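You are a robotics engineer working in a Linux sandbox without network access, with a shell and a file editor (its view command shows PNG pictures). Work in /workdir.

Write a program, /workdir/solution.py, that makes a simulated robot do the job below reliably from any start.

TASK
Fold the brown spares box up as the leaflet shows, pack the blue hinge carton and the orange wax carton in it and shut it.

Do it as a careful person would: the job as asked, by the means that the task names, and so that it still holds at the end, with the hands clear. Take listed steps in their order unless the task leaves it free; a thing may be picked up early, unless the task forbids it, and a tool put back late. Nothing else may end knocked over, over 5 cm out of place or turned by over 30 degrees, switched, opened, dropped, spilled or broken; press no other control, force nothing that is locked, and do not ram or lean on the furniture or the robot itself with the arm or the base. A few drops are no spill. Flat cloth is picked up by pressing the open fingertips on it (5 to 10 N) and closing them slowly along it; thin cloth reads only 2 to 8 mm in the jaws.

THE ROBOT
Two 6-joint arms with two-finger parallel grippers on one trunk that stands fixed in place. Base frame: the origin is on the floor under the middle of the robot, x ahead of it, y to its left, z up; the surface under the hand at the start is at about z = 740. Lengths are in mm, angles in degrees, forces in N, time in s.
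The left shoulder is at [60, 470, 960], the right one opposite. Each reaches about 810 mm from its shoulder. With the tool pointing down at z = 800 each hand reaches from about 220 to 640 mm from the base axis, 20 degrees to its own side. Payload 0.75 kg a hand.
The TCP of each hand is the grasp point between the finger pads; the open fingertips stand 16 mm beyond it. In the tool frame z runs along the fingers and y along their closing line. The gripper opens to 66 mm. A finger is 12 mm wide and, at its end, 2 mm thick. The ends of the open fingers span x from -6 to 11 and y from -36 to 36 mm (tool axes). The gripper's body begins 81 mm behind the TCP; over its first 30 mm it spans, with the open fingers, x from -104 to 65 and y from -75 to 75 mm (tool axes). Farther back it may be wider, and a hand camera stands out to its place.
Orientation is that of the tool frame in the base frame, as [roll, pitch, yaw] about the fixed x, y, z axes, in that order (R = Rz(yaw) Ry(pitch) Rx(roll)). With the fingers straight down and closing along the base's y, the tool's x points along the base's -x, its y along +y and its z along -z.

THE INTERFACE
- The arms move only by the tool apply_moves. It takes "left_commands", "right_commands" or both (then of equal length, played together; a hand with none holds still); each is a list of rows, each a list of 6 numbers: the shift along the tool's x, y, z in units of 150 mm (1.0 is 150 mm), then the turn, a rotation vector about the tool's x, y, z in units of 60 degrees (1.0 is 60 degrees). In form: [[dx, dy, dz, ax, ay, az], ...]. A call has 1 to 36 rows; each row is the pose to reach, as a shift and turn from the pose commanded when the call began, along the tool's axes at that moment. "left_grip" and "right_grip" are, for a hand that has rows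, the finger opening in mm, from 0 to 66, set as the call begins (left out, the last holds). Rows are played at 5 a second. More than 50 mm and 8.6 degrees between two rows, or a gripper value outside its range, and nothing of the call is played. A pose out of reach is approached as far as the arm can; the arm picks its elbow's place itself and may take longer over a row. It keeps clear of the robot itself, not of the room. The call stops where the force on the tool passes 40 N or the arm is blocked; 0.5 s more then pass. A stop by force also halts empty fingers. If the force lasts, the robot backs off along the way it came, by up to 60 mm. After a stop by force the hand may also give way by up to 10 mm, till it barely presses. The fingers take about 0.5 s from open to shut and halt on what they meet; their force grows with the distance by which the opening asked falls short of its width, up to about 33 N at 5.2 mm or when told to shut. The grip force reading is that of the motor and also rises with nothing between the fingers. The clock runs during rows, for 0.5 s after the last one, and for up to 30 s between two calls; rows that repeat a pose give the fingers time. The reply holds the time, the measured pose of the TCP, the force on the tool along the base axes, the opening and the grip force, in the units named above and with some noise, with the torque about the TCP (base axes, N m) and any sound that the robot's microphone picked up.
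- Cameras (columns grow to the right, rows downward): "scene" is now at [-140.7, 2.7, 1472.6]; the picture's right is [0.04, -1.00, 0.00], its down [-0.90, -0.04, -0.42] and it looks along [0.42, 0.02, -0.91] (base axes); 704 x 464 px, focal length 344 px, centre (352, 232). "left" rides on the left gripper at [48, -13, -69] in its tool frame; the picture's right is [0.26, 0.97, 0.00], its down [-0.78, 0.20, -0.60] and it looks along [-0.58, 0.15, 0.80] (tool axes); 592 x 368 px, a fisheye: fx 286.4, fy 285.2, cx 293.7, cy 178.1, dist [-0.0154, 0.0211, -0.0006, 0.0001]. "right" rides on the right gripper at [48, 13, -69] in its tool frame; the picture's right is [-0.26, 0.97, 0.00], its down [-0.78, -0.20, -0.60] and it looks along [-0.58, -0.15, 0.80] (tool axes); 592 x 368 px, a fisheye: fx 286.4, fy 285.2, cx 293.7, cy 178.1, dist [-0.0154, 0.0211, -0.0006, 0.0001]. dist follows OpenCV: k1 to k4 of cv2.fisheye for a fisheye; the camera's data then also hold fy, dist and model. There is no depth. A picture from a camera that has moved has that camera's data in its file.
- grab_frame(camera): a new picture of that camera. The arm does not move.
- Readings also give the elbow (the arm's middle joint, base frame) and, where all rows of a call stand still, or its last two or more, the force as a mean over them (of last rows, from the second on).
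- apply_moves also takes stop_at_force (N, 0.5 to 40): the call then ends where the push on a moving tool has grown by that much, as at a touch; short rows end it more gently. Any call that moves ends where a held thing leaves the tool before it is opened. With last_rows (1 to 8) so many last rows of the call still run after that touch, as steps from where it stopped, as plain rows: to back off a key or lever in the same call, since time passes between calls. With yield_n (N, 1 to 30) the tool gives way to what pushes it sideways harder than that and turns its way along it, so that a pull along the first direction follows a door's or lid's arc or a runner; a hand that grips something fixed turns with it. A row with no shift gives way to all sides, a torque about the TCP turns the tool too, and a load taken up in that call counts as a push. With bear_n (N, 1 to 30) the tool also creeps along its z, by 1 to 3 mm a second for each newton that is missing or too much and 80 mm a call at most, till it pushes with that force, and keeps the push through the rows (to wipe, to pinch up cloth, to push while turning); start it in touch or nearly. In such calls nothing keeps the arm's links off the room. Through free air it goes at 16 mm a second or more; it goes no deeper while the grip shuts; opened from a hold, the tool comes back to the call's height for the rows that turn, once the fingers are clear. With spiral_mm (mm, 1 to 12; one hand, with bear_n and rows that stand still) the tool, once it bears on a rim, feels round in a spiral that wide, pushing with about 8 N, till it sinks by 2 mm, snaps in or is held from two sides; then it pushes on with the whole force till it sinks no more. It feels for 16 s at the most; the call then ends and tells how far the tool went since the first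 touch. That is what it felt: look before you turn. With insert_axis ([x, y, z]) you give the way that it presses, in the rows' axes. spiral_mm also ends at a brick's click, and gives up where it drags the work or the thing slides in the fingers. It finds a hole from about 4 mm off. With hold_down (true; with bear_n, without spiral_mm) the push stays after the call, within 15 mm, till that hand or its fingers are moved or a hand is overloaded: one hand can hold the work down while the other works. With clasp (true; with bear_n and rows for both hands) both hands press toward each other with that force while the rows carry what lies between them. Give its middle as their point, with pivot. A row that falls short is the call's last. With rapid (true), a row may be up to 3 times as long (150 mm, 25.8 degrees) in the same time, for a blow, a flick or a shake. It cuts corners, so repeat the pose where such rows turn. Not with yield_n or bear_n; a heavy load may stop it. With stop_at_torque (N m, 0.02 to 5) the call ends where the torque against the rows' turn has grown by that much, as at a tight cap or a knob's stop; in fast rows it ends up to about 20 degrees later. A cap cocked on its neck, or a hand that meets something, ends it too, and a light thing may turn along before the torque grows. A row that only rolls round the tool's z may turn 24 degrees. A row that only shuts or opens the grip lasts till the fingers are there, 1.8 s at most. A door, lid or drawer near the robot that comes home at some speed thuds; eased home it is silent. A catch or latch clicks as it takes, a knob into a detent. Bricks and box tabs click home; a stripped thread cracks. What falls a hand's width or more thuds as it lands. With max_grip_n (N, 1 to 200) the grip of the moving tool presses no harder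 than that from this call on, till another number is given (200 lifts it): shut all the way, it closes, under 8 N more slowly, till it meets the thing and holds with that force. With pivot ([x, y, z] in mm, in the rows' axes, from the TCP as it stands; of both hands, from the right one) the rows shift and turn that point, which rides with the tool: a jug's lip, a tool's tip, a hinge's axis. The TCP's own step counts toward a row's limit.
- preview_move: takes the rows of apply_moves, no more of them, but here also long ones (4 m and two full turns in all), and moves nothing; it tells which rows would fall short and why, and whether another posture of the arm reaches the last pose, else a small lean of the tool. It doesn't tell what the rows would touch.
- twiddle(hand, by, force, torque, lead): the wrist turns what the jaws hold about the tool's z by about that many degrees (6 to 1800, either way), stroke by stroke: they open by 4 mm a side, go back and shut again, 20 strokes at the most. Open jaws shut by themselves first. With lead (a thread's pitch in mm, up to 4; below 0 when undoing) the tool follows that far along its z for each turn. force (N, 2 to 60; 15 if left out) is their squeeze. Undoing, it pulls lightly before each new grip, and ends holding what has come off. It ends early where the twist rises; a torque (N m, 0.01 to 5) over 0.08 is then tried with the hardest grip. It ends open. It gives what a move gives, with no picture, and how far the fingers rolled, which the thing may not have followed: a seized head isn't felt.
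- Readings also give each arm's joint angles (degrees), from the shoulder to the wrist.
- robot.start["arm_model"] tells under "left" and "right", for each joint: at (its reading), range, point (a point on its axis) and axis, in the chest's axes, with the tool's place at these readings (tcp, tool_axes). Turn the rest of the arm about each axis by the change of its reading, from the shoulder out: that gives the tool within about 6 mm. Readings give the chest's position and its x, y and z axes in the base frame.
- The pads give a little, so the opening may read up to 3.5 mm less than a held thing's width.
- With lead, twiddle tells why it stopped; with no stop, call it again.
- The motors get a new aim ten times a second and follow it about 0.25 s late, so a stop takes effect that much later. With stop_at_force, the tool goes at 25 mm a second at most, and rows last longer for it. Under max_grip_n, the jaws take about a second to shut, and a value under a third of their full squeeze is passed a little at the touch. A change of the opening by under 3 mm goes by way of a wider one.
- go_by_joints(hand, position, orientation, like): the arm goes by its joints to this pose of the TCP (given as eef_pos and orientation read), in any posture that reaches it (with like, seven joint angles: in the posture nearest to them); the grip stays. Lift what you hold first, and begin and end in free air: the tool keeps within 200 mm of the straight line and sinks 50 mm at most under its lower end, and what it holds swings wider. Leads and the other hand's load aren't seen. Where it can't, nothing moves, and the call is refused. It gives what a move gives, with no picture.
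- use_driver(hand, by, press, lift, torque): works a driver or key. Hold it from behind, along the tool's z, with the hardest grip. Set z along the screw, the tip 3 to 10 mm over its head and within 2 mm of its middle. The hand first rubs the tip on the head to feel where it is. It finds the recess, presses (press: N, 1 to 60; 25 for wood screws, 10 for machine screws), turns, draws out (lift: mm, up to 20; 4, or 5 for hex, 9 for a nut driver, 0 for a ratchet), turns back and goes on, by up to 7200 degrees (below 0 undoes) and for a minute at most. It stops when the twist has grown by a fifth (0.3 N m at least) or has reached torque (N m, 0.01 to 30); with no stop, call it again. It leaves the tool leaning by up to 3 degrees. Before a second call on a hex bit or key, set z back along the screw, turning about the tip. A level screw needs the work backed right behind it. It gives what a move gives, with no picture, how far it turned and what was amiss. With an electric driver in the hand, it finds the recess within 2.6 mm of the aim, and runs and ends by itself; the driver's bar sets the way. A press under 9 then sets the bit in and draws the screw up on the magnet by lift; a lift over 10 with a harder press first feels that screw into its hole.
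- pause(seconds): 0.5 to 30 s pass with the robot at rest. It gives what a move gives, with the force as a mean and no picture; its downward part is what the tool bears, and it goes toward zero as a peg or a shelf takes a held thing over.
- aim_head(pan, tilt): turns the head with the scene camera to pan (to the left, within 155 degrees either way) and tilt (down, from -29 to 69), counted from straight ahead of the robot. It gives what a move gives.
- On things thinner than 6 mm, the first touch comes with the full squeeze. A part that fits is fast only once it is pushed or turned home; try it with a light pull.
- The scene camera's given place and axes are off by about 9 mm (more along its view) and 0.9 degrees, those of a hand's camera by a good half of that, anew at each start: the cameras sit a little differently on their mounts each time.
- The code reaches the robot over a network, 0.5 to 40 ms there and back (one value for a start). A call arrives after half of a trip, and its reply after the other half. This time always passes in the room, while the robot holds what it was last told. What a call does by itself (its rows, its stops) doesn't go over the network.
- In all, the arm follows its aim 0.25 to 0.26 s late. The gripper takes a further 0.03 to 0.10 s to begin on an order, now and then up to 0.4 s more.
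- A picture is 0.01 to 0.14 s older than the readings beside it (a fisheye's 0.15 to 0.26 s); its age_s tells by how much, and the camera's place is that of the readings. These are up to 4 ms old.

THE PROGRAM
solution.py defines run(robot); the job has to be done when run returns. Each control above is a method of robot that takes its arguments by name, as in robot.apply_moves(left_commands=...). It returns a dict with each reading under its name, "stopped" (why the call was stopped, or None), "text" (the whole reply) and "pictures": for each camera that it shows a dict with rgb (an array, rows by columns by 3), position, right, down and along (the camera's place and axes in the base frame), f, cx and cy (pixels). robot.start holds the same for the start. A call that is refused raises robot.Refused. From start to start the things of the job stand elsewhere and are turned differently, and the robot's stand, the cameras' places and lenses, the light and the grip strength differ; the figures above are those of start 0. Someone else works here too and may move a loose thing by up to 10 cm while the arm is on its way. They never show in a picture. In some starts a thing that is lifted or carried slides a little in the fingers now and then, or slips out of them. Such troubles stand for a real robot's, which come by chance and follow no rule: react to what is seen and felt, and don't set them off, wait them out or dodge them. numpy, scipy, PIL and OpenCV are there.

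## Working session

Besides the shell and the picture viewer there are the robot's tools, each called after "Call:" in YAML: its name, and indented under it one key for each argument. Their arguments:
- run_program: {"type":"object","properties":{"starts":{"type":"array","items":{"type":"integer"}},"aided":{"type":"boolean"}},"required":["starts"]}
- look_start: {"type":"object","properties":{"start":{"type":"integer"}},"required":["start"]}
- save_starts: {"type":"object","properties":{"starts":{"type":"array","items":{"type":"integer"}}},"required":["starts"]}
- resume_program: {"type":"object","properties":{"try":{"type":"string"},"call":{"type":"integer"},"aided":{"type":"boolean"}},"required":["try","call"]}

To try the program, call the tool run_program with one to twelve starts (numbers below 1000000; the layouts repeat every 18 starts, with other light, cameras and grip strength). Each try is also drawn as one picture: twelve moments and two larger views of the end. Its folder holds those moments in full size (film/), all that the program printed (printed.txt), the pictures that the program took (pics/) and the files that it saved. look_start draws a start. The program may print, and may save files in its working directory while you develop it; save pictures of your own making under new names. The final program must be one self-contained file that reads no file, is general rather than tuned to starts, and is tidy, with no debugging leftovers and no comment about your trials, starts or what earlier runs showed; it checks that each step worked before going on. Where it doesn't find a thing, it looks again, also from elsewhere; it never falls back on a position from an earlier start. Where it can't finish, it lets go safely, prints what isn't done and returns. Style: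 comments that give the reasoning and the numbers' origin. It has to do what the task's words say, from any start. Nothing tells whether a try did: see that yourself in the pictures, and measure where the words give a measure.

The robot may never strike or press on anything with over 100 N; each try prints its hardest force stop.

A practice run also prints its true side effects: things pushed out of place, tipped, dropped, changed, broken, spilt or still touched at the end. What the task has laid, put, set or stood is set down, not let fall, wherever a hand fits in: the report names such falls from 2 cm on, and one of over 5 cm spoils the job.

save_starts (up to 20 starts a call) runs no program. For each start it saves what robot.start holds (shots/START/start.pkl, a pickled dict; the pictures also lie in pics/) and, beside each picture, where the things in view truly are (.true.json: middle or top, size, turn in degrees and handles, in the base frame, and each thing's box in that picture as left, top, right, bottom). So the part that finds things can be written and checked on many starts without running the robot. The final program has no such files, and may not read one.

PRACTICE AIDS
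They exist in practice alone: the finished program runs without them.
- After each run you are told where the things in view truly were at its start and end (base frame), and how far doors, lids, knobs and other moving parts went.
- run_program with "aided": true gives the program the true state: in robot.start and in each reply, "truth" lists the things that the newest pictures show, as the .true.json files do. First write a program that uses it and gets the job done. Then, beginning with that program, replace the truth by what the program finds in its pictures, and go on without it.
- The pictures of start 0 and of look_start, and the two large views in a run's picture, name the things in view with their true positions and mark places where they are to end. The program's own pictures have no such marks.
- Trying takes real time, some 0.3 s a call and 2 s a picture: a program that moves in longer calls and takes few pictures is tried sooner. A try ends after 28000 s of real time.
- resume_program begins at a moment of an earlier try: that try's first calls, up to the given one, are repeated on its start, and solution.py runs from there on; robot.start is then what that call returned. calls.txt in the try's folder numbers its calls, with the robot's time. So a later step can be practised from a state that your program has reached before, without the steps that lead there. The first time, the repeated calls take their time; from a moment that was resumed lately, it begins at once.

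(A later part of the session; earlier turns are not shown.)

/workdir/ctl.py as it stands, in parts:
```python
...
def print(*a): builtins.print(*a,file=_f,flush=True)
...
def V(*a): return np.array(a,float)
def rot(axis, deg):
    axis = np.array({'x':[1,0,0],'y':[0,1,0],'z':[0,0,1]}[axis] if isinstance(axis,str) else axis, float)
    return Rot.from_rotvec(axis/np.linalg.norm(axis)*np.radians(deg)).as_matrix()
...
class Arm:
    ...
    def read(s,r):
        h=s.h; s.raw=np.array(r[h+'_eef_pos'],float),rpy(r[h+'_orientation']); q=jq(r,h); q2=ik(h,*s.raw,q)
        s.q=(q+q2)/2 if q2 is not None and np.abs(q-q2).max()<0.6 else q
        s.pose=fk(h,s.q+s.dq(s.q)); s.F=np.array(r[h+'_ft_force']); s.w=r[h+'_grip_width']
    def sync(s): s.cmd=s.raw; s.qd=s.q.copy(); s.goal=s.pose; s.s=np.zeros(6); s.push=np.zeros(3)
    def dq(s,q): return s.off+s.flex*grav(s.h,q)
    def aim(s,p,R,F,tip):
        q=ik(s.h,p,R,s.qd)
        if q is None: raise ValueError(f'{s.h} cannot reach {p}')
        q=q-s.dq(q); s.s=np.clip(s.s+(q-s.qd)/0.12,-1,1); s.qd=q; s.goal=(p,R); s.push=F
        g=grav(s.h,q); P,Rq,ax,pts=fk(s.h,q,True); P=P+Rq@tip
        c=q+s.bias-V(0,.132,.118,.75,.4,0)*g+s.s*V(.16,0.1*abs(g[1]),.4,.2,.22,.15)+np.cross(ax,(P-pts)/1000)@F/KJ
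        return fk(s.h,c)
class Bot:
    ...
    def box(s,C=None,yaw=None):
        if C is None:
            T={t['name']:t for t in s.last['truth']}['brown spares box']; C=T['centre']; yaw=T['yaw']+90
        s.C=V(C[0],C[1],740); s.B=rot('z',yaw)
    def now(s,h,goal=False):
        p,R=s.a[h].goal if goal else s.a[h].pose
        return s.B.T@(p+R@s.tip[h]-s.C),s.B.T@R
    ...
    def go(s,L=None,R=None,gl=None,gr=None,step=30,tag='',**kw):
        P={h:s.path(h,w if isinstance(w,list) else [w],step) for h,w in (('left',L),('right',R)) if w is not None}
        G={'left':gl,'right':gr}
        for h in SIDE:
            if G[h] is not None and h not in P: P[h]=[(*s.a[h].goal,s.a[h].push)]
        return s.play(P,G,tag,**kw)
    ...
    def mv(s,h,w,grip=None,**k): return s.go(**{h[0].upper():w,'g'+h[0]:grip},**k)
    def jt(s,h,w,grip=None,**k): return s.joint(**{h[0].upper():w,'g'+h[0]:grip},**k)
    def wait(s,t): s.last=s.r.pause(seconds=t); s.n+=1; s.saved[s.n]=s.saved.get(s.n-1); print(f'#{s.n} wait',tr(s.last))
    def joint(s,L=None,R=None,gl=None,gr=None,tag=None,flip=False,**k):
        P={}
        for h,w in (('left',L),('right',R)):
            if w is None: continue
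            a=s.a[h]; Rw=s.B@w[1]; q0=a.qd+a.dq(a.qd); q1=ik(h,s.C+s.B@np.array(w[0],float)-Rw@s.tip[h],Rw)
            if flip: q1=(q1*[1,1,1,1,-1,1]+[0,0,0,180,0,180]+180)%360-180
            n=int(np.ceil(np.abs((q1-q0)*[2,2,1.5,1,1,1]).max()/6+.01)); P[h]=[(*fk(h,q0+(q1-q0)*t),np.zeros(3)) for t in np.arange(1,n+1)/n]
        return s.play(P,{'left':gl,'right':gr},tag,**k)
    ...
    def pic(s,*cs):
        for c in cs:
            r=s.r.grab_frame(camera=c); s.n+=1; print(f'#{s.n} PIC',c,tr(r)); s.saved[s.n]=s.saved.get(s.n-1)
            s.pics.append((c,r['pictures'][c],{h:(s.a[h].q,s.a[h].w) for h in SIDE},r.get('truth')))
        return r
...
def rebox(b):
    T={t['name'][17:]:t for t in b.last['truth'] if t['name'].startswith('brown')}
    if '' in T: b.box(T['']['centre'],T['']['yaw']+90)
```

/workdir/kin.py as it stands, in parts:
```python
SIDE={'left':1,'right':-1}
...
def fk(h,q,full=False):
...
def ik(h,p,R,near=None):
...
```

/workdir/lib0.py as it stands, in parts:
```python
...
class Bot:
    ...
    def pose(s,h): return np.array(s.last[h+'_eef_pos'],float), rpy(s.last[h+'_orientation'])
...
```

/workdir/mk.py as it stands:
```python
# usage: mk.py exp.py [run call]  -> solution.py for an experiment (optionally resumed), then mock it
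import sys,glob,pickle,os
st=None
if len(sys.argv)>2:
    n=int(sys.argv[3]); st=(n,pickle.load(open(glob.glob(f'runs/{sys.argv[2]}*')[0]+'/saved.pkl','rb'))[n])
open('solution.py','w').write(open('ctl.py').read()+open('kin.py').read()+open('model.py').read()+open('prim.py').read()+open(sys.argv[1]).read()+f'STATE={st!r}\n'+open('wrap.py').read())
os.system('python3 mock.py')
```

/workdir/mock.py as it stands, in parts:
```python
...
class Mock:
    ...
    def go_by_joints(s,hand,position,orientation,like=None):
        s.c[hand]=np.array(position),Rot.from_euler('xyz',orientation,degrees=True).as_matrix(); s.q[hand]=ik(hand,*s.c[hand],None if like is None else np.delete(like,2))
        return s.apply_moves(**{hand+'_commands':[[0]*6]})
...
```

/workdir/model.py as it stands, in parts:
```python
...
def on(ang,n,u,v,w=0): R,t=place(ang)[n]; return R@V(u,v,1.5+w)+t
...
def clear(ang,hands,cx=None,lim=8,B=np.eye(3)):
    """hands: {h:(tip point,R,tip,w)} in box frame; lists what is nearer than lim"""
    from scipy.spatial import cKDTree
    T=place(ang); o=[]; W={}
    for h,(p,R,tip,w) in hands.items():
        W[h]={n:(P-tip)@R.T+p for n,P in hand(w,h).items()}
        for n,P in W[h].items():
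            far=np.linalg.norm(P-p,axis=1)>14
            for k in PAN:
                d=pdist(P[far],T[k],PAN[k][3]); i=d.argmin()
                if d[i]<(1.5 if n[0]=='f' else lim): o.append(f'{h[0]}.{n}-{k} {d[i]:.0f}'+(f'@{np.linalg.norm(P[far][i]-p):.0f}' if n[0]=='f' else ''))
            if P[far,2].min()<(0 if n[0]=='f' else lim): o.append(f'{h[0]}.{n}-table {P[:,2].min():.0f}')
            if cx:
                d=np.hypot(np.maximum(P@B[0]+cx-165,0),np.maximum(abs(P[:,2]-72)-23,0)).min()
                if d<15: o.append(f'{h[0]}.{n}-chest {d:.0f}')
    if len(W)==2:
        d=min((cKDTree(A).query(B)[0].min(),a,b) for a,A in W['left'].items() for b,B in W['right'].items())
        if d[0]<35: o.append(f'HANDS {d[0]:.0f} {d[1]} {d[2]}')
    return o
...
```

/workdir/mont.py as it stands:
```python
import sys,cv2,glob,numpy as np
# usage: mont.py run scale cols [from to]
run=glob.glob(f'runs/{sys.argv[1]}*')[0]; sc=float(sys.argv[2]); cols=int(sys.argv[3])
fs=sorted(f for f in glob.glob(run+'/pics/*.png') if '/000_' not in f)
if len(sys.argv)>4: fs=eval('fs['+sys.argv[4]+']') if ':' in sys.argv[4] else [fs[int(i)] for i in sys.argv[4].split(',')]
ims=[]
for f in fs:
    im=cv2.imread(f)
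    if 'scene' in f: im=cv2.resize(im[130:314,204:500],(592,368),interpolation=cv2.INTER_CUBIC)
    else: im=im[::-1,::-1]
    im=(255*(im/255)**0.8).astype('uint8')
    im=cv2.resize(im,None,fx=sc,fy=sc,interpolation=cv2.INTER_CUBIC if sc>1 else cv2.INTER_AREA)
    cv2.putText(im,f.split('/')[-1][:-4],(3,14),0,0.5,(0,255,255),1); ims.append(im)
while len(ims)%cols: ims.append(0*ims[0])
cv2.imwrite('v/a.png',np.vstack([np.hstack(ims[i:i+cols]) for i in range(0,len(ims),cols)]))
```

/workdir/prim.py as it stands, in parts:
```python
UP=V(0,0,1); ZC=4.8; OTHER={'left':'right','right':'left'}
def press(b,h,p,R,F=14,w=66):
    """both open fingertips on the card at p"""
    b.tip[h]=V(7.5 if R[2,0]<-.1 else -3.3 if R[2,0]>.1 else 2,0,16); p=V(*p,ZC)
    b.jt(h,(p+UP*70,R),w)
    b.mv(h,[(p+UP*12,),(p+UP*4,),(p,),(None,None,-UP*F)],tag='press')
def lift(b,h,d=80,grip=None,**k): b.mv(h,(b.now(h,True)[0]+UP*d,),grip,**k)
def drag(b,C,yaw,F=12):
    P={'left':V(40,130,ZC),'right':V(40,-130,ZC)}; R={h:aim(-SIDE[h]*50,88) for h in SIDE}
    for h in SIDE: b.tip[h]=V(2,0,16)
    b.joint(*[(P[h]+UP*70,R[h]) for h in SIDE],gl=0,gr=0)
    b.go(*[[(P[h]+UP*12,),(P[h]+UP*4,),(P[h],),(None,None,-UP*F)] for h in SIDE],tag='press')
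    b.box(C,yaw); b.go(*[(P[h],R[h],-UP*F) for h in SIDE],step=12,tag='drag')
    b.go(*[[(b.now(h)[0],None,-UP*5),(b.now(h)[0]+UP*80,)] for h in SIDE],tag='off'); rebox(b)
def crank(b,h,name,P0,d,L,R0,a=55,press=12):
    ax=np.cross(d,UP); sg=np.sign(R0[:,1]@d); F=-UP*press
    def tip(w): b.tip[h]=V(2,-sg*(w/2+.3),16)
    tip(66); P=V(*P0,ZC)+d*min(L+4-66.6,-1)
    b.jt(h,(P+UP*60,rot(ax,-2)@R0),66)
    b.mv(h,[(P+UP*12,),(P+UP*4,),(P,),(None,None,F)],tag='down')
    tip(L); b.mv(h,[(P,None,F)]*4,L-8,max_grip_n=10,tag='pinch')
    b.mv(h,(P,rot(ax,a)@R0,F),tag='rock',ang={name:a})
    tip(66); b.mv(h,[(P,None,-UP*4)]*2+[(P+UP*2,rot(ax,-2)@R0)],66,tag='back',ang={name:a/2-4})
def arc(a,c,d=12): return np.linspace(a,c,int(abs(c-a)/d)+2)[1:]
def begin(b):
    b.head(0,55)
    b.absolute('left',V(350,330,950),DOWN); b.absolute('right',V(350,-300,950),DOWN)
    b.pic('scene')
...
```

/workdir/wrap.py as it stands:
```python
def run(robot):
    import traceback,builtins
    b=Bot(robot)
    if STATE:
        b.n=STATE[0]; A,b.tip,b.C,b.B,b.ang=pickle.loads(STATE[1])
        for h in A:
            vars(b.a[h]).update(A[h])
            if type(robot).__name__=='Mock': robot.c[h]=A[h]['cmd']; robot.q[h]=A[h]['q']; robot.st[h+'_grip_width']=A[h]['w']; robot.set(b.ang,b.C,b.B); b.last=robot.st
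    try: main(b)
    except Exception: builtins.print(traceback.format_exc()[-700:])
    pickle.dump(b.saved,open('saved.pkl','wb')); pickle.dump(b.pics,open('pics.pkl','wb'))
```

```bash
cd /workdir
python3 - <<'E'
s=open('ctl.py').read()
s=s.replace("KJ=V(","DZ={'left':1.8,'right':-0.6}\nKJ=V(")
s=s.replace("s.pose=fk(h,s.q+s.dq(s.q));","s.pose=fk(h,s.q+s.dq(s.q)); s.pose[0][2]-=DZ[h];").replace("q=ik(s.h,p,R,s.qd)\n","q=ik(s.h,p+V(0,0,DZ[s.h]),R,s.qd)\n")
open('ctl.py','w').write(s)
s=open('prim.py').read().replace("ZC=4.8","ZC=3")
s=s.replace("def drag(b,C,yaw,F=12)","def drag(b,C,yaw,F=8,u=40,v=130)").replace("V(40,130,ZC),'right':V(40,-130,ZC)","V(u,v,ZC),'right':V(u,-v,ZC)")
s=s.replace("b.box(C,yaw); b.go(*[(P[h],R[h],-UP*F) for h in SIDE],step=12,tag='drag')","""b.box(C,yaw); W=[]
    for h in SIDE:
        p=b.now(h,True)[0]; d=(P[h]-p)/np.linalg.norm(P[h]-p); W.append([(p+d*5,None,(.8*d-UP)*F),(P[h],R[h],(.8*d-UP)*F)])
    b.go(*W,step=15,tag='drag')""")
s=s.replace("def crank(b,h,name,P0,d,L,R0,a=55,press=12):","def crank(b,h,name,P0,d,L,R0,a=55,press=12,stay=False):")
s=s.replace("    b.mv(h,(P,rot(ax,a)@R0,F),tag='rock',ang={name:a})\n","    b.mv(h,(P,rot(ax,13)@R0,F),tag='rock',ang={name:13})\n    b.mv(h,(P,rot(ax,a)@R0,F),tag='rock',ang={name:a})\n    if stay: return\n")
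s+='''
def back(b):
    def fork(t,v=85,r=115):
        el=np.interp(t,[45,90,150],[10,10,25]); roll=np.interp(t,[45,90,150],[20,0,-25])
        return (on({'bw':t},'l',66.5+r,v,-1.5),rot('x',el)@rot('y',roll)@aim(-90,0))
    b.tip['left']=V(2,33.3,16)
    p,R=fork(45,185); b.jt('left',(p+V(8,0,-8),R),66)
    crank(b,'right','bw',(66.5,-120),V(1,0,0),58.8,aim(90,90),48,stay=True)
    p,R=fork(45); b.mv('left',(p+V(8,0,-8),R),tag='fork')
    b.mv('left',fork(47),tag='fork')
    p,R=b.now('right',True); b.mv('right',[(p,),(p,),(p-R[:,2]*10,),(p+V(-30,-60,40),)],64,tag='leave')
    press(b,'right',(-15,-195),aim(90,47))
    t=47
    for a in (70,90,120,140,152):
        b.mv('left',[fork(x) for x in arc(t,a)],tag=f'bw {a}',ang={'bw':a}); t=a
    b.pic('scene'); b.wait(6)
    b.mv('left',[fork(x) for x in arc(t,110)],tag='110',ang={'bw':110})
    b.mv('left',[fork(x) for x in arc(110,75)],tag='75',ang={'bw':90})
    b.mv('left',fork(75,190),tag='free')
'''
open('prim.py','w').write(s)
E
cat > e4.py <<'E'
def main(b):
    b.box([304,30],-3.3); begin(b)
    drag(b,(315,0),0)
    back(b)
    b.pic('scene','left')
E
Q=1 python3 mk.py e4.py
```

```text
#5 None | l[48, 25, 101, -3, 52, -8] | r[52, 30, 93, 5, 55, 8]
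#6 press | l[48, 34, 102, -3, 42, -8] | r[52, 38, 95, 4, 45, 8]
#7 drag | l[50, 37, 96, -3, 45, -2] | r[48, 36, 97, 5, 44, 0]
#8 off | l[52, 29, 91, -3, 58, 0] | r[45, 26, 96, 5, 56, -3]
#10 None | l[12, 45, 108, 92, 77, -134]
#11 None | r[43, 39, 79, 6, 64, -45]
#12 down | r[43, 45, 80, 6, 56, -46]
#13 pinch | r[43, 45, 81, 6, 56, -45] | r.f--rbe -1@55
#14 rock | r[48, 38, 93, -10, 41, -29] | r.f--rbe 1@56
#15 rock | r[62, 37, 110, -78, 42, 44]
#16 fork | l[26, 48, 100, 103, 69, -130]
#17 fork | l[26, 45, 103, 104, 69, -131] | l.f+-l -1@16 | l.f+-llw -1@55
#18 leave | r[62, 24, 126, -81, 41, 49] | l.f+-l -1@16 | l.f+-llw -1@55
#20 None | r[28, 13, 138, 88, 36, -134] | l.f+-l -1@16 | l.f+-llw -1@55
#21 press | r[28, 28, 137, 107, 37, -157] | l.f+-l -1@16 | l.f+-llw -1@55 | r.f+-riw -0@34 | r.f--riw 0@33
#22 bw 70 | l[29, 39, 113, 107, 69, -146] | l.f+-l -1@17 | l.f+-llw -1@19 | r.f+-riw -0@34 | r.f--riw 0@33
#23 bw 90 | l[32, 35, 122, 112, 70, -160] | l.f+-l 1@15 | l.f+-llw 1@15 | r.f+-riw -0@34 | r.f--riw 0@33
MOCK call 24 left limit [  39.   29.  132.  119.   63. -178.]
#24 bw 120 | l[39, 31, 132, 118, 63, -178] | l.f+-l 1@15 | l.f+-llw 0@15 | r.f+-riw -0@34 | r.f--riw 0@33
MOCK call 25 left jump [  39.   29.  132.  119.   63. -178.] [ 41.  31. 134. 121.  62. 176.]
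#25 bw 140 | l[43, 32, 136, 124, 60, 169] | l.f+-l 1@15 | l.f+-llw 0@15 | r.f+-riw -0@34 | r.f--riw 0@33
#26 bw 152 | l[45, 35, 136, 127, 60, 161] | l.f+-l 1@15 | l.f+-llw 0@15 | l.rail-chest 3 | r.f+-riw -0@34 | r.f--riw 0@33
MOCK call 29 left jump [ 41.  30. 134. 121.  62. 175.] [  38.   29.  131.  118.   64. -178.]
#29 110 | l[36, 31, 129, 116, 65, -172] | l.f+-l 1@15 | l.f+-llw 0@15 | r.f+-riw -0@34 | r.f--riw 0@33
#30 75 | l[30, 38, 115, 108, 69, -149] | r.f+-riw -0@34 | r.f--riw 0@33
#31 free | l[13, 35, 124, 94, 77, -153] | r.f+-riw -0@34 | r.f--riw 0@33
mock ok 33 calls 4 pics 42 s
```

```bash
cd /workdir && python3 - <<'E'
s=open('ctl.py').read()
s=s.replace("    def jt(s,h,w,grip=None,**k): return s.joint(**{h[0].upper():w,'g'+h[0]:grip},**k)","""    def jt(s,h,w,grip=None,flip=False,tag=None):
        a=s.a[h]; R=s.B@w[1]; p=s.C+s.B@np.array(w[0],float)-R@s.tip[h]; q=ik(h,p,R)
        if flip: q=(q*[1,1,1,1,-1,1]+[0,0,0,180,0,180]+180)%360-180
        if q[4]*a.qd[4]>0 and min(abs(q[4]),abs(a.qd[4]))>15: return s.joint(**{h[0].upper():w,'g'+h[0]:grip},flip=flip,tag=tag)
        a.qd=q-a.dq(q)-np.sign(q-a.qd); pc,Rc=a.aim(p,R,np.zeros(3),s.tip[h]); a.cmd=pc,Rc
        s.last=s.r.go_by_joints(hand=h,position=pc.tolist(),orientation=Rot.from_matrix(Rc).as_euler('xyz',degrees=True).tolist(),like=np.insert(a.qd,2,0).tolist()); s.n+=1
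        a.read(s.last); print(f'#{s.n} byjoints',a.q-a.qd,s.last['stopped'])
        if grip is not None and abs(grip-a.w)>2: s.mv(h,w,grip,tag=tag)""")
open('ctl.py','w').write(s)
s=open('prim.py').read()
s=s.replace("def press(b,h,p,R,F=14,w=66):","def press(b,h,p,R,F=14,w=66,flip=False):").replace("b.jt(h,(p+UP*70,R),w)","b.jt(h,(p+UP*70,R),w,flip)")
s=s.replace("r=115):","r=108):").replace("rot('y',roll)@aim(-90,0))","rot('y',roll)@aim(np.interp(t,[100,150],[-90,-105]),0))").replace("(p+V(8,0,-8),R),66)","(p+V(8,0,-8),R),66,True)").replace("aim(90,47))","aim(90,47),flip=True)")
open('prim.py','w').write(s)
s=open('model.py').read().replace("(1.5 if n[0]=='f' else lim)","(-1.3 if n[0]=='f' else lim)").replace("cx-165","cx-176")
open('model.py','w').write(s)
E
Q=1 python3 mk.py e4.py | tail -18
```

```text
#11 None | r[43, 39, 79, 6, 64, -45]
#12 down | r[43, 45, 80, 6, 56, -46]
#13 pinch | r[43, 45, 81, 6, 56, -45]
#14 rock | r[48, 38, 93, -10, 41, -29]
#15 rock | r[62, 37, 110, -78, 42, 44]
#16 fork | l[26, 48, 101, -76, -68, 49] | l.cam-lbe 8
#17 fork | l[27, 46, 104, -76, -68, 47] | l.f+-l -1@16 | l.f+-llw -1@27
#18 leave | r[62, 24, 126, -81, 41, 49] | l.f+-l -1@16 | l.f+-llw -1@27
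#20 press | r[28, 28, 137, -73, -38, 23] | l.f+-l -1@16 | l.f+-llw -1@27
#21 bw 70 | l[29, 40, 114, -72, -68, 33] | l.f+-l -1@17 | l.f+-llw -1@19
#22 bw 90 | l[32, 37, 121, -68, -69, 19]
#23 bw 120 | l[36, 32, 127, -73, -62, 9]
#24 bw 140 | l[38, 32, 128, -80, -57, 5]
#25 bw 152 | l[39, 33, 127, -84, -53, 4]
#28 110 | l[35, 33, 126, -69, -65, 11]
#29 75 | l[30, 39, 116, -71, -68, 30]
#30 free | l[13, 36, 124, -85, -76, 26]
mock ok 32 calls 4 pics 31 s
```

Call:
run_program:
  starts: [3]
  aided: true

```text
start 3: the program ran to its end; ended at 47 s after 32 calls; force stops 0; side effects: spares box right inner is still touched; picture: runs/019_start3/film.png
truly, at the start (base frame, mm): brown spares box middle [304.0, 30.0, 741.0], turned -93.0 degrees; blue hinge carton middle [433.0, 365.0, 749.0], turned 136.0 degrees; brown spares box inside top [308.0, 30.0, 743.0], turned -93.0 degrees; orange wax carton middle [458.0, -264.0, 749.0], turned 51.0 degrees; brown spares box left wall top middle [314.0, 205.0, 741.0], turned to 0.0 degrees (shut 90.0, open 0.0); brown spares box left outer wall middle [312.0, 170.0, 741.0], turned to 0.0 degrees (shut 90.0, open 0.0); brown spares box left back ear middle [408.0, 159.0, 741.0], turned to 0.0 degrees (shut 90.0, open 0.0); brown spares box left inner wall middle [316.0, 239.0, 741.0], turned to 0.0 degrees (shut 90.0, open 0.0); brown spares box right outer wall middle [296.0, -110.0, 741.0], turned to 0.0 degrees (shut 90.0, open 0.0); brown spares box right back ear middle [392.0, -110.0, 741.0], turned to 0.0 degrees (shut 90.0, open 0.0); brown spares box right wall top middle [294.0, -144.0, 741.0], turned to 0.0 degrees (shut 90.0, open 0.0); brown spares box right inner wall middle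 [292.0, -179.0, 741.0], turned to 0.0 degrees (shut 90.0, open 0.0); brown spares box right front ear middle [199.0, -99.0, 741.0], turned to -0.0 degrees (shut 90.0, open 0.0); brown spares box left front ear middle [215.0, 170.0, 741.0], turned to -0.0 degrees (shut 90.0, open 0.0); brown spares box left lid wing middle [507.0, 139.0, 741.0], turned to 0.0 degrees (shut 90.0, open 0.0); brown spares box back wall middle [402.0, 24.0, 741.0], turned to -0.0 degrees (shut 90.0, open 0.0)
truly, at the end (base frame, mm): brown spares box middle [317.0, -5.0, 742.0], turned -89.0 degrees; blue hinge carton middle [433.0, 365.0, 749.0], turned 136.0 degrees; brown spares box inside top [321.0, -5.0, 743.0], turned -89.0 degrees; orange wax carton middle [458.0, -264.0, 749.0], turned 51.0 degrees; brown spares box right inner wall middle [319.0, -214.0, 741.0], turned to 0.6 degrees (shut 90.0, open 0.0); brown spares box right wall top middle [318.0, -180.0, 741.0], turned to -0.5 degrees (shut 90.0, open 0.0); brown spares box right outer wall middle [318.0, -145.0, 741.0], turned to -0.0 degrees (shut 90.0, open 0.0); brown spares box right front ear middle [221.0, -141.0, 742.0], turned to 0.1 degrees (shut 90.0, open 0.0); brown spares box left inner wall middle [315.0, 204.0, 742.0], turned to -0.0 degrees (shut 90.0, open 0.0); brown spares box left wall top middle [315.0, 170.0, 742.0], turned to 0.4 degrees (shut 90.0, open 0.0); brown spares box right back ear middle [415.0, -139.0, 742.0], turned to 0.1 degrees (shut 90.0, open 0.0); brown spares box left back ear middle [412.0, 131.0, 742.0], turned to 0.1 degrees (shut 90.0, open 0.0); brown spares box left outer wall middle [316.0, 135.0, 742.0], turned to 0.0 degrees (shut 90.0, open 0.0); brown spares box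 left lid wing middle [512.0, 117.0, 742.0], turned to 0.0 degrees (shut 90.0, open 0.0); brown spares box left front ear middle [219.0, 129.0, 742.0], turned to 0.1 degrees (shut 90.0, open 0.0); brown spares box front wall middle [219.0, -6.0, 742.0], turned to 0.1 degrees (shut 90.0, open 0.0)
truly, parts that move: brown spares box left wall top turns from 90 (shut) to 0 (open) degrees: 0 at the start, 0 to 0.4 on the way, 0.4 at the end; brown spares box left outer wall turns from 90 (shut) to 0 (open) degrees: 0 at the start, 0 to 0 on the way, 0 at the end; brown spares box left back ear turns from 90 (shut) to 0 (open) degrees: 0 at the start, 0 to 0.1 on the way, 0.1 at the end; brown spares box left inner wall turns from 90 (shut) to 0 (open) degrees: 0 at the start, 0 to 0 on the way, -0 at the end; brown spares box right outer wall turns from 90 (shut) to 0 (open) degrees: 0 at the start, 0 to 0 on the way, -0 at the end; brown spares box right back ear turns from 90 (shut) to 0 (open) degrees: 0 at the start, 0 to 1.1 on the way, 0.1 at the end; brown spares box right wall top turns from 90 (shut) to 0 (open) degrees: 0 at the start, -0.5 to 0.4 on the way, -0.5 at the end; brown spares box right inner wall turns from 90 (shut) to 0 (open) degrees: 0 at the start, 0 to 0.6 on the way, 0.6 at the end
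```

```bash
cd /workdir && cat runs/019*/log.txt | cut -c1-170; python3 mont.py 019 0.8 3 1:
```

```text
abs left [-1.1 -0.5 -6.7] [-0.  -1.2 -0.  -0.2 -0.1 -0.1] None 2.5
abs right [-1.7  0.4 -8.3] [-0.3 -1.4 -0.1  0.1 -0.1 -0.3] None 4.1
#4 PIC scene box 304,30,741 y-3 t0 
#6 press L [ 41.8 130.6   3.1] e[1.8 0.6 0.1] F[-2  3 21] w0.0 R [  40.1 -129.3    2.9] e[ 0.1  0.7 -0.1] F[-1 -2 16] w0.0 box 304,30,741 y-3 t0 
#7 drag L [ 40.3 125.3   3.3] e[ 0.3 -4.7  0.3] F[-5 11 10] w0.0 R [  45.5 -140.2    2.8] e[  5.5 -10.2  -0.2] F[ 6 11  2] w0.0 box 315,-5,742 y1 t0 
#8 off L [ 41.6 124.4  83.6] e[ 1.3 -0.9  0.3] F[ 1 -1 -8] w0.0 R [  46.5 -139.8   83.2] e[1.  0.5 0.4] F[ 1  1 -7] w0.0 box 315,-5,742 y1 t0 
#9 byjoints [-0.   0.2 -0.1 -0.  -0.3  0. ] None
#12 down R [  62.  -119.8    2.5] e[-0.7  0.2 -0.5] F[-2 -2 23] w66.0 box 315,-5,742 y1 t0 
#13 pinch R [  64.6 -119.7    2.4] e[ 1.9  0.3 -0.6] F[10  8  7] w63.8 box 316,-5,742 y1 t0 
#14 rock R [  60.1 -119.7    2.4] e[-2.6  0.3 -0.6] F[2 3 6] w51.1 box 317,-5,742 y1 t0 
#15 rock R [  59.3 -118.1    0.2] e[-3.4  1.9 -2.8] F[-1  2 18] w49.7 box 317,-5,742 y1 t0 
#16 fork L [151.   84.3  68.7] e[-0.9 -0.7 -0.1] F[-7  3  7] w65.8 box 317,-5,742 y1 t0 
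#17 fork L [142.4  84.5  80.3] e[ 1.2 -0.5  0.8] F[  9  -3 -10] w65.8 box 317,-5,742 y1 t0 
#18 leave R [  34.7 -180.8   39.1] e[ 2.  -0.8 -3.9] F[ 4  8 -8] w64.3 box 316,-5,742 y1 t0 
#19 byjoints [-0.   0.1 -0.1 -0.6 -0.1  0.3] None
#20 press R [ -14.5 -197.3    2.5] e[ 0.5 -2.3 -0.5] F[-9 -8 27] w64.6 box 316,-5,742 y1 t0 
#21 bw 70 L [106.   84.6 103.1] e[ 1.1 -0.4  0.6] F[  8  -4 -10] w65.8 box 316,-5,742 y1 t0 
#22 bw 90 L [ 68.1  83.6 110.5] e[ 0.1 -1.4  1. ] F[  7  -4 -10] w65.8 box 316,-5,742 y1 t0 
#23 bw 120 L [15.5 84.8 96.6] e[ 1.7 -0.2  0.8] F[  6  -4 -10] w65.8 box 317,-5,742 y1 t0 
#24 bw 140 L [-14.8  84.7  74.3] e[ 0.5 -0.3  2.2] F[-5  5  6] w65.8 box 317,-5,742 y1 t0 
#25 bw 152 L [-26.7  84.7  53.2] e[ 1.4 -0.3 -0.3] F[-5  5  6] w65.8 box 317,-5,742 y1 t0 
#26 PIC scene box 317,-5,742 y1 t0 
#27 wait box 317,-5,742 y1 t0 
#28 110 L [ 30.5  85.8 102.5] e[-0.4  0.8 -1. ] F[-5  3  6] w65.8 box 317,-5,742 y1 t0 
#29 75 L [ 95.8  85.2 103.9] e[-0.1  0.2 -1.6] F[-7  4  5] w65.8 box 317,-5,742 y1 t0 
#30 free L [ 93.9 191.1 104.3] e[-2.   1.1 -1.2] F[  6  -1 -10] w65.8 box 317,-5,742 y1 t0 
#31 PIC scene box 317,-5,742 y1 t0 
#32 PIC left box 317,-5,742 y1 t0 
```

```bash
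cd /workdir && cat > e5.py <<'E'
def main(b):
    h='right'; d=V(1,0,0); ax=np.cross(d,UP); R0=aim(90,90); sg=np.sign(R0[:,1]@d); P=V(65,-121,3); F=-UP*14
    def show():
        a=b.a[h]; e=ik(h,*a.cmd,a.q)-a.q; R=b.now(h)[1]
        print('     tilt %.2f'%np.degrees(np.arcsin(sg*R[2,1])),'tq %.2f'%(b.B.T@np.array(b.last[h+'_torque'])@ax),(e*100).round(),b.last[h+'_finger_force'])
    b.mv(h,(P+UP*8,rot(ax,1)@R0),tag=None); b.mv(h,[(P+UP*3,),(P,),(None,None,F)]); show()
    for t in (0,-1,-2,-3,-4,-5,-4,-3,-2.5):
        b.mv(h,(P,rot(ax,t)@R0,F),tag=None); show()
    b.tip[h]=V(2,-sg*30,16)
    b.mv(h,[(P,None,F)]*6,52,max_grip_n=20,tag='pinch'); show(); b.pic('right','left')
    for t in (2,6,13,25,48):
        b.mv(h,(P,rot(ax,t)@R0,F)); show()
    b.pic('right','left')
E
python3 mk.py e5.py 019 12
```

```text
#18 None | r[42, 46, 79, 7, 57, -48] | r.f--table -1
#19 None | r[42, 46, 78, 8, 59, -49] | r.f--table -2
#20 None | r[42, 47, 77, 9, 60, -49] | r.f--table -3
#21 None | r[42, 46, 78, 8, 59, -49] | r.f--table -2
#22 None | r[42, 46, 79, 7, 57, -48] | r.f--table -1
mock ok 21 calls 4 pics 14 s
```

Call:
resume_program:
  try: "019_start3"
  call: 12
  aided: true

```text
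start 3: the program ran to its end; ended at 34 s after 21 calls; force stops 0; side effects: spares box right back ear is still touched; picture: runs/020_start3/film.png
truly, at the start (base frame, mm): brown spares box middle [304.0, 30.0, 741.0], turned -93.0 degrees; blue hinge carton middle [433.0, 365.0, 749.0], turned 136.0 degrees; brown spares box inside top [308.0, 30.0, 743.0], turned -93.0 degrees; orange wax carton middle [458.0, -264.0, 749.0], turned 51.0 degrees; brown spares box left wall top middle [314.0, 205.0, 741.0], turned to 0.0 degrees (shut 90.0, open 0.0); brown spares box left outer wall middle [312.0, 170.0, 741.0], turned to 0.0 degrees (shut 90.0, open 0.0); brown spares box left back ear middle [408.0, 159.0, 741.0], turned to 0.0 degrees (shut 90.0, open 0.0); brown spares box left inner wall middle [316.0, 239.0, 741.0], turned to 0.0 degrees (shut 90.0, open 0.0); brown spares box right outer wall middle [296.0, -110.0, 741.0], turned to 0.0 degrees (shut 90.0, open 0.0); brown spares box right back ear middle [392.0, -110.0, 741.0], turned to 0.0 degrees (shut 90.0, open 0.0); brown spares box right wall top middle [294.0, -144.0, 741.0], turned to 0.0 degrees (shut 90.0, open 0.0); brown spares box right inner wall middle [292.0, -179.0, 741.0], turned to 0.0 degrees (shut 90.0, open 0.0); brown spares box right front ear middle [199.0, -99.0, 741.0], turned to -0.0 degrees (shut 90.0, open 0.0); brown spares box left front ear middle [215.0, 170.0, 741.0], turned to -0.0 degrees (shut 90.0, open 0.0); brown spares box left lid wing middle [507.0, 139.0, 741.0], turned to 0.0 degrees (shut 90.0, open 0.0); brown spares box back wall middle [402.0, 24.0, 741.0], turned to -0.0 degrees (shut 90.0, open 0.0)
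truly, at the end (base frame, mm): brown spares box middle [315.0, -5.0, 742.0], turned -91.0 degrees; blue hinge carton middle [433.0, 365.0, 749.0], turned 136.0 degrees; brown spares box inside top [319.0, -5.0, 743.0], turned -91.0 degrees; orange wax carton middle [458.0, -264.0, 749.0], turned 51.0 degrees; brown spares box right back ear middle [409.0, -141.0, 741.0], turned to -0.0 degrees (shut 90.0, open 0.0); brown spares box right outer wall middle [312.0, -145.0, 742.0], turned to 0.1 degrees (shut 90.0, open 0.0); brown spares box right wall top middle [312.0, -180.0, 742.0], turned to 0.3 degrees (shut 90.0, open 0.0); brown spares box left back ear middle [413.0, 128.0, 742.0], turned to 0.1 degrees (shut 90.0, open 0.0); brown spares box back wall middle [413.0, -6.0, 742.0], turned to 0.1 degrees (shut 90.0, open 0.0); brown spares box right lid wing middle [509.0, -129.0, 742.0], turned to 0.0 degrees (shut 90.0, open 0.0); brown spares box right inner wall middle [311.0, -214.0, 742.0], turned to -0.0 degrees (shut 90.0, open 0.0); brown spares box left inner wall middle [318.0, 204.0, 742.0], turned to -0.0 degrees (shut 90.0, open 0.0); brown spares box left wall top middle [317.0, 170.0, 742.0], turned to 0.4 degrees (shut 90.0, open 0.0); brown spares box left lid wing middle [513.0, 113.0, 742.0], turned to 0.0 degrees (shut 90.0, open 0.0); brown spares box left outer wall middle [317.0, 135.0, 742.0], turned to 0.0 degrees (shut 90.0, open 0.0); brown spares box lid middle [509.0, -8.0, 742.0], turned to -0.0 degrees (shut 90.0, open 0.0)
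truly, parts that move: brown spares box left wall top turns from 90 (shut) to 0 (open) degrees: 0 at the start, 0 to 0.4 on the way, 0.4 at the end; brown spares box left outer wall turns from 90 (shut) to 0 (open) degrees: 0 at the start, 0 to 0 on the way, 0 at the end; brown spares box left back ear turns from 90 (shut) to 0 (open) degrees: 0 at the start, 0 to 0.1 on the way, 0.1 at the end; brown spares box left inner wall turns from 90 (shut) to 0 (open) degrees: 0 at the start, 0 to 0 on the way, -0 at the end; brown spares box right outer wall turns from 90 (shut) to 0 (open) degrees: 0 at the start, 0 to 0.2 on the way, 0.1 at the end; brown spares box right back ear turns from 90 (shut) to 0 (open) degrees: 0 at the start, -0.3 to 0.1 on the way, -0 at the end; brown spares box right wall top turns from 90 (shut) to 0 (open) degrees: 0 at the start, 0 to 0.4 on the way, 0.3 at the end; brown spares box right inner wall turns from 90 (shut) to 0 (open) degrees: 0 at the start, 0 to 0 on the way, -0 at the end
```

```bash
cd /workdir && cat runs/020*/log.txt | cut -c1-170; python3 mont.py 020 1 2 -4:
```

```text
#14  R [  64.8 -119.7    2.7] e[-0.2  1.3 -0.3] F[ 0  0 24] w66.0 box 315,-5,742 y1 t0 
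     tilt 1.18 tq -0.66 [  0. 124.  83. -49. -33.   6.] 0.0
     tilt 0.28 tq -0.36 [-41. 123.   6.   9.   3. -48.] 0.0
     tilt -0.81 tq -0.32 [-29. 134. -18. -30.  27. -10.] 0.0
     tilt -1.96 tq -0.40 [-32. 114.   9. -19. -16. -18.] 0.0
     tilt -2.53 tq 0.97 [-40. 134. -14.  12.  14. -41.] 0.1
     tilt -3.65 tq 0.97 [-37. 142.  -4.   3. -19. -37.] 0.0
     tilt -4.53 tq 0.94 [-44. 150.   3.  14. -34. -53.] 0.1
     tilt -3.35 tq 0.17 [-15. -23.  38. -26. -15. -24.] 0.2
     tilt -2.55 tq 0.13 [ -6. -37.  44. -47. -10.  17.] 0.0
     tilt -2.21 tq -0.56 [ -9. -54.  71. -38. -45.  -7.] 0.1
#24 pinch R [  66.8 -121.2    2.8] e[ 1.8 -0.2 -0.2] F[3 2 6] w54.5 box 315,-4,742 y0 t0 
     tilt -1.75 tq -0.04 [ 13. -33.  41.  -7.  13. -36.] 7.0
#25 PIC right box 315,-4,742 y0 t0 
#26 PIC left box 315,-4,742 y0 t0 
#27  R [  66.6 -121.     2.9] e[ 1.6 -0.  -0.1] F[9 8 8] w54.5 box 315,-4,742 y0 t0 bw=4 
     tilt 2.18 tq -0.67 [ 28. -55.  90. -43. -29.  -9.] 6.8
#28  R [  65.6 -121.     2.6] e[ 0.6 -0.  -0.4] F[9 8 7] w52.1 box 315,-4,742 y0 t0 
     tilt 5.96 tq -0.48 [ 24. -57.  94. -46. -32.  -4.] 0.1
#29  R [  65.4 -120.8    2.2] e[ 0.4  0.2 -0.8] F[9 9 7] w51.8 box 315,-4,742 y0 t0 
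     tilt 12.98 tq -0.40 [ 24. -50.  85. -32.  13.   5.] 0.0
#30  R [  63.8 -121.7    1.7] e[-1.2 -0.7 -1.3] F[ 8 10  4] w51.6 box 315,-5,742 y-1 t0 
     tilt 24.72 tq -0.15 [ 21. -37.  72. -18.   1. -43.] 0.1
#31  R [  63.1 -120.2   -0.1] e[-1.9  0.8 -3.1] F[ 2  2 19] w50.6 box 315,-5,742 y-1 t0 
     tilt 47.28 tq -0.30 [ 12.  94. 114. -27. -40.  77.] 0.2
#32 PIC right box 315,-5,742 y-1 t0 
#33 PIC left box 315,-5,742 y-1 t0 
```

View /workdir/v/a.png

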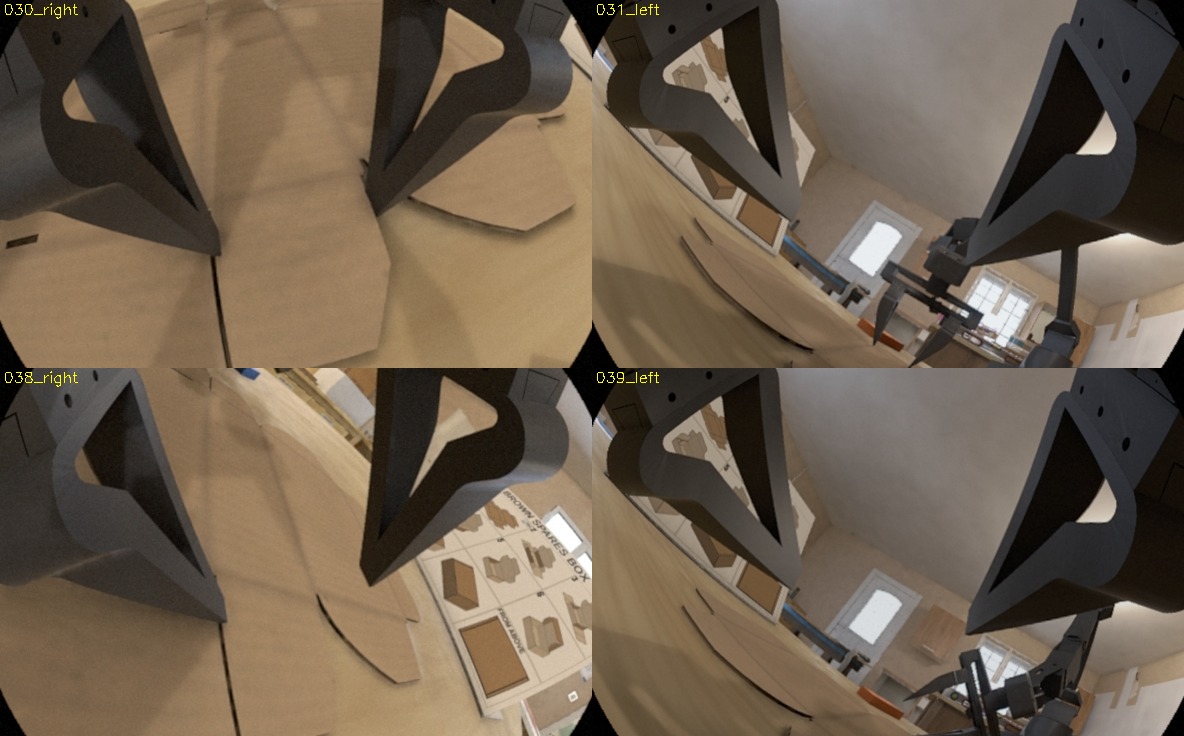

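```bash
cd /workdir && python3 - <<'E'
s=open('prim.py').read()
a=s.index('def crank'); c=s.index('def arc')
s=s[:a]+'''def crank(b,name,H,d,L,a=55,press=15,G=14,stay=False):
    """H: {hand:(hinge point,tool frame)}"""
    ax=np.cross(d,UP); F=-UP*press; P={h:V(*H[h][0],ZC)+d*min(L+4-66.6,-1) for h in H}
    def tip(w):
        for h in H: b.tip[h]=V(2,-np.sign(H[h][1][:,1]@d)*(w/2+.3),16)
    def go(f,w=None,**k): b.go(**{h[0].upper():f(P[h],lambda t:rot(ax,t)@H[h][1]) for h in H},**{'g'+h[0]:w for h in H},**k); print('     grip',*[b.last[h+'_finger_force'] for h in H])
    tip(66); b.joint(**{h[0].upper():(P[h]+UP*60,rot(ax,-1.6)@H[h][1]) for h in H},**{'g'+h[0]:66 for h in H})
    go(lambda P,R:[(P+UP*12,),(P+UP*4,),(P,),(None,None,F)],tag='down')
    tip(L); go(lambda P,R:[(P,None,F)]*4,L-13,max_grip_n=G,tag='pinch')
    go(lambda P,R:(P,R(a),F),tag='rock',ang={name:a})
    if stay: return
    tip(66); go(lambda P,R:[(P,None,-UP*4)]*2+[(P+UP*2,R(-2))],66,tag='back',ang={name:a/2-4})
'''+s[c:]
s=s.replace("""    b.tip['left']=V(2,33.3,16)
    p,R=fork(45,185); b.jt('left',(p+V(8,0,-8),R),66,True)
    crank(b,'right','bw',(66.5,-120),V(1,0,0),58.8,aim(90,90),48,stay=True)
""","""    crank(b,'bw',{h:((66.5,122*s),aim(-90*s,90)) for h,s in SIDE.items()},V(1,0,0),58.8,48,stay=True)
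    p,R=b.now('left',True); b.mv('left',[(p,),(p,),(p-R[:,2]*10,),(p+V(-30,70,60),)],64,tag='leave')
    b.tip['left']=V(2,33.3,16)
    p,R=fork(45,200); b.jt('left',(p+V(8,0,20),R),66,True); b.mv('left',(p+V(8,-15,-8),R))
""")
open('prim.py','w').write(s)
E
cat > e5.py <<'E'
def main(b):
    rebox(b); back(b)
    b.pic('scene','left')
E
python3 mk.py e5.py 019 8
```

```text
#9 None | l[46, 39, 78, -2, 64, -47] | r[43, 38, 80, 6, 63, -45] | HANDS 4 d405 d405
#10 down | l[46, 45, 79, -2, 57, -47] | r[43, 45, 81, 6, 56, -45] | HANDS 4 d405 d405
#11 pinch | l[46, 45, 80, -2, 56, -47] | r[43, 44, 81, 6, 55, -45] | l.f+-lbe -1@54 | r.f--rbe -1@54 | HANDS 4 d405 d405
#12 rock | l[64, 38, 109, -86, 43, 42] | r[62, 37, 110, -78, 41, 45] | HANDS 4 d405 d405
#16 fork | l[26, 48, 101, -76, -68, 49] | l.cam-lbe 8
#17 fork | l[27, 46, 104, -76, -68, 47] | l.f+-l -1@17 | l.f+-llw -1@22
#18 leave | r[62, 23, 127, -82, 41, 49] | l.f+-l -1@17 | l.f+-llw -1@22
#20 press | r[28, 28, 137, -73, -38, 23] | l.f+-l -1@17 | l.f+-llw -1@22
#21 bw 70 | l[29, 40, 114, -72, -68, 33] | l.f+-llw -1@17
mock ok 24 calls 3 pics 25 s
```

```bash
cd /workdir && sed -i 's/((66.5,122\*s),aim(-90\*s,90))/((66.5,125*s),aim(-90*s,83))/' prim.py && python3 mk.py e5.py 019 8 | head -3
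```

```text
#11 pinch | l[43, 42, 87, 5, 49, -54] | r[41, 41, 88, 13, 47, -52] | l.f+-lbe -1@53 | r.f--rbe -1@53
#16 fork | l[26, 48, 101, -76, -68, 49] | l.cam-lbe 8
#17 fork | l[27, 46, 104, -76, -68, 47] | l.f+-l -1@17 | l.f+-llw -1@22
```

Call:
resume_program:
  try: "019_start3"
  call: 8
  aided: true

```text
start 3: the program ran to its end; ended at 47 s after 24 calls; force stops 0; side effects: spares box right inner is still touched; picture: runs/021_start3/film.png
truly, at the start (base frame, mm): brown spares box middle [304.0, 30.0, 741.0], turned -93.0 degrees; blue hinge carton middle [433.0, 365.0, 749.0], turned 136.0 degrees; brown spares box inside top [308.0, 30.0, 743.0], turned -93.0 degrees; orange wax carton middle [458.0, -264.0, 749.0], turned 51.0 degrees; brown spares box left wall top middle [314.0, 205.0, 741.0], turned to 0.0 degrees (shut 90.0, open 0.0); brown spares box left outer wall middle [312.0, 170.0, 741.0], turned to 0.0 degrees (shut 90.0, open 0.0); brown spares box left back ear middle [408.0, 159.0, 741.0], turned to 0.0 degrees (shut 90.0, open 0.0); brown spares box left inner wall middle [316.0, 239.0, 741.0], turned to 0.0 degrees (shut 90.0, open 0.0); brown spares box right outer wall middle [296.0, -110.0, 741.0], turned to 0.0 degrees (shut 90.0, open 0.0); brown spares box right back ear middle [392.0, -110.0, 741.0], turned to 0.0 degrees (shut 90.0, open 0.0); brown spares box right wall top middle [294.0, -144.0, 741.0], turned to 0.0 degrees (shut 90.0, open 0.0); brown spares box right inner wall middle [292.0, -179.0, 741.0], turned to 0.0 degrees (shut 90.0, open 0.0); brown spares box right front ear middle [199.0, -99.0, 741.0], turned to -0.0 degrees (shut 90.0, open 0.0); brown spares box left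 front ear middle [215.0, 170.0, 741.0], turned to -0.0 degrees (shut 90.0, open 0.0); brown spares box left lid wing middle [507.0, 139.0, 741.0], turned to 0.0 degrees (shut 90.0, open 0.0); brown spares box back wall middle [402.0, 24.0, 741.0], turned to -0.0 degrees (shut 90.0, open 0.0)
truly, at the end (base frame, mm): brown spares box middle [310.0, -2.0, 742.0], turned -91.0 degrees; blue hinge carton middle [433.0, 365.0, 749.0], turned 136.0 degrees; brown spares box inside top [314.0, -2.0, 743.0], turned -91.0 degrees; orange wax carton middle [458.0, -264.0, 749.0], turned 51.0 degrees; brown spares box right inner wall middle [307.0, -211.0, 741.0], turned to 0.5 degrees (shut 90.0, open 0.0); brown spares box right wall top middle [308.0, -177.0, 741.0], turned to -0.4 degrees (shut 90.0, open 0.0); brown spares box right outer wall middle [308.0, -142.0, 741.0], turned to -0.0 degrees (shut 90.0, open 0.0); brown spares box right front ear middle [211.0, -136.0, 742.0], turned to 0.1 degrees (shut 90.0, open 0.0); brown spares box right back ear middle [405.0, -138.0, 742.0], turned to 0.2 degrees (shut 90.0, open 0.0); brown spares box left inner wall middle [312.0, 207.0, 742.0], turned to -0.0 degrees (shut 90.0, open 0.0); brown spares box left wall top middle [312.0, 173.0, 742.0], turned to 0.5 degrees (shut 90.0, open 0.0); brown spares box left back ear middle [408.0, 131.0, 742.0], turned to 0.7 degrees (shut 90.0, open 0.0); brown spares box left outer wall middle [312.0, 138.0, 742.0], turned to 0.1 degrees (shut 90.0, open 0.0); brown spares box left lid wing middle [507.0, 116.0, 742.0], turned to 0.1 degrees (shut 90.0, open 0.0); brown spares box left front ear middle [215.0, 134.0, 742.0], turned to 0.2 degrees (shut 90.0, open 0.0); brown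 spares box right lid wing middle [504.0, -125.0, 742.0], turned to 0.1 degrees (shut 90.0, open 0.0)
truly, parts that move: brown spares box left wall top turns from 90 (shut) to 0 (open) degrees: 0 at the start, 0 to 0.5 on the way, 0.5 at the end; brown spares box left outer wall turns from 90 (shut) to 0 (open) degrees: 0 at the start, 0 to 0.2 on the way, 0.1 at the end; brown spares box left back ear turns from 90 (shut) to 0 (open) degrees: 0 at the start, 0 to 0.8 on the way, 0.7 at the end; brown spares box left inner wall turns from 90 (shut) to 0 (open) degrees: 0 at the start, 0 to 0 on the way, -0 at the end; brown spares box right outer wall turns from 90 (shut) to 0 (open) degrees: 0 at the start, 0 to 0.2 on the way, -0 at the end; brown spares box right back ear turns from 90 (shut) to 0 (open) degrees: 0 at the start, 0 to 0.7 on the way, 0.2 at the end; brown spares box right wall top turns from 90 (shut) to 0 (open) degrees: 0 at the start, -0.4 to 0.5 on the way, -0.4 at the end; brown spares box right inner wall turns from 90 (shut) to 0 (open) degrees: 0 at the start, 0 to 0.5 on the way, 0.5 at the end
```

```bash
cd /workdir && cat runs/021*/log.txt | cut -c1-200; python3 mont.py 021 .8 3 -3:
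```

```text
#10 down L [ 63.  125.    3.4] e[0.3 0.  0.4] F[-3  4 27] w65.8 R [  63.2 -125.1    3.2] e[ 0.5 -0.1  0.2] F[-5 -4 23] w66.0 box 315,-5,742 y1 t0 
     grip 0.5 0.1
#11 pinch L [ 66.7 125.8   3.5] e[4.  0.8 0.5] F[ 2  0 10] w60.7 R [  65.5 -128.4    2.1] e[ 2.8 -3.4 -0.9] F[1 0 8] w55.4 box 314,-4,742 y0 t0 
     grip 9.3 12.6
STOP stopped in row 4 (right hand): the held thing left the tool; the commanded pose 
#12 rock L [ 65.1 127.6   5. ] e[0. 0. 0.] F[-6  8  3] w46.3 R [  62.1 -129.4    3.9] e[0. 0. 0.] F[-9 -6  3] w48.2 box 314,-5,743 y0 t1 
     grip 0.1 0.0
#13 leave L [ 39.5 192.3  66.9] e[ 4.4 -5.3  2. ] F[ 8 -8 -5] w64.3 box 315,-4,743 y0 t1 
#14 byjoints [0.  0.  0.1 0.1 0.1 0.1] None
#15  L [150.1 182.2  69.8] e[-1.8 -2.8  1. ] F[-8  3  6] w64.3 box 315,-4,743 y0 t0 
#16 fork L [150.6  83.4  67.7] e[-1.3 -1.6 -1.1] F[-9  5  6] w64.3 box 315,-4,743 y0 t0 
#17 fork L [142.5  83.5  78.3] e[ 1.2 -1.5 -1.1] F[ 8 -4 -9] w64.3 box 315,-4,743 y0 t0 
#18 leave R [  35.9 -185.2   46.1] e[3.8 4.3 2.2] F[ 8  7 -5] w64.1 box 310,-2,742 y-1 t0 
#19 byjoints [0.2 0.  0.1 0.2 0.3 0. ] None
#20 press R [ -15.  -194.4    2.6] e[ 0.   0.6 -0.4] F[-3 -5 23] w64.1 box 310,-2,742 y-1 t0 
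#21 bw 70 L [105.7  83.4 100.8] e[ 0.9 -1.6 -1.7] F[ 8 -4 -9] w64.3 box 310,-2,742 y-1 t0 
#22 bw 90 L [ 68.4  85.4 109.2] e[ 0.4  0.4 -0.3] F[  7  -4 -10] w64.3 box 310,-2,742 y-1 t0 
#23 bw 120 L [14.2 85.6 92.9] e[ 0.4  0.6 -2.9] F[  6  -4 -10] w64.3 box 310,-2,742 y-1 t0 
#24 bw 140 L [-14.3  85.8  69.5] e[ 0.9  0.8 -2.6] F[-3  3  1] w64.3 box 310,-2,742 y-1 t0 
#25 bw 152 L [-28.9  83.6  52.7] e[-0.7 -1.4 -0.8] F[-5  3  6] w64.3 box 310,-2,742 y-1 t0 
#26 PIC scene box 310,-2,742 y-1 t0 
#27 wait box 310,-2,742 y-1 t0 
#28 110 L [ 31.3  85.4 103. ] e[ 0.4  0.4 -0.5] F[-5  3  6] w64.3 box 310,-2,742 y-1 t0 
#29 75 L [ 97.6  84.2 106.2] e[ 1.7 -0.8  0.8] F[-7  4  5] w64.3 box 310,-2,742 y-1 t0 
#30 free L [ 95.2 190.8 105. ] e[-0.7  0.8 -0.4] F[  7  -2 -10] w64.3 box 310,-2,742 y-1 t0 
#31 PIC scene box 310,-2,742 y-1 t0 
#32 PIC left box 310,-2,742 y-1 t0 
```

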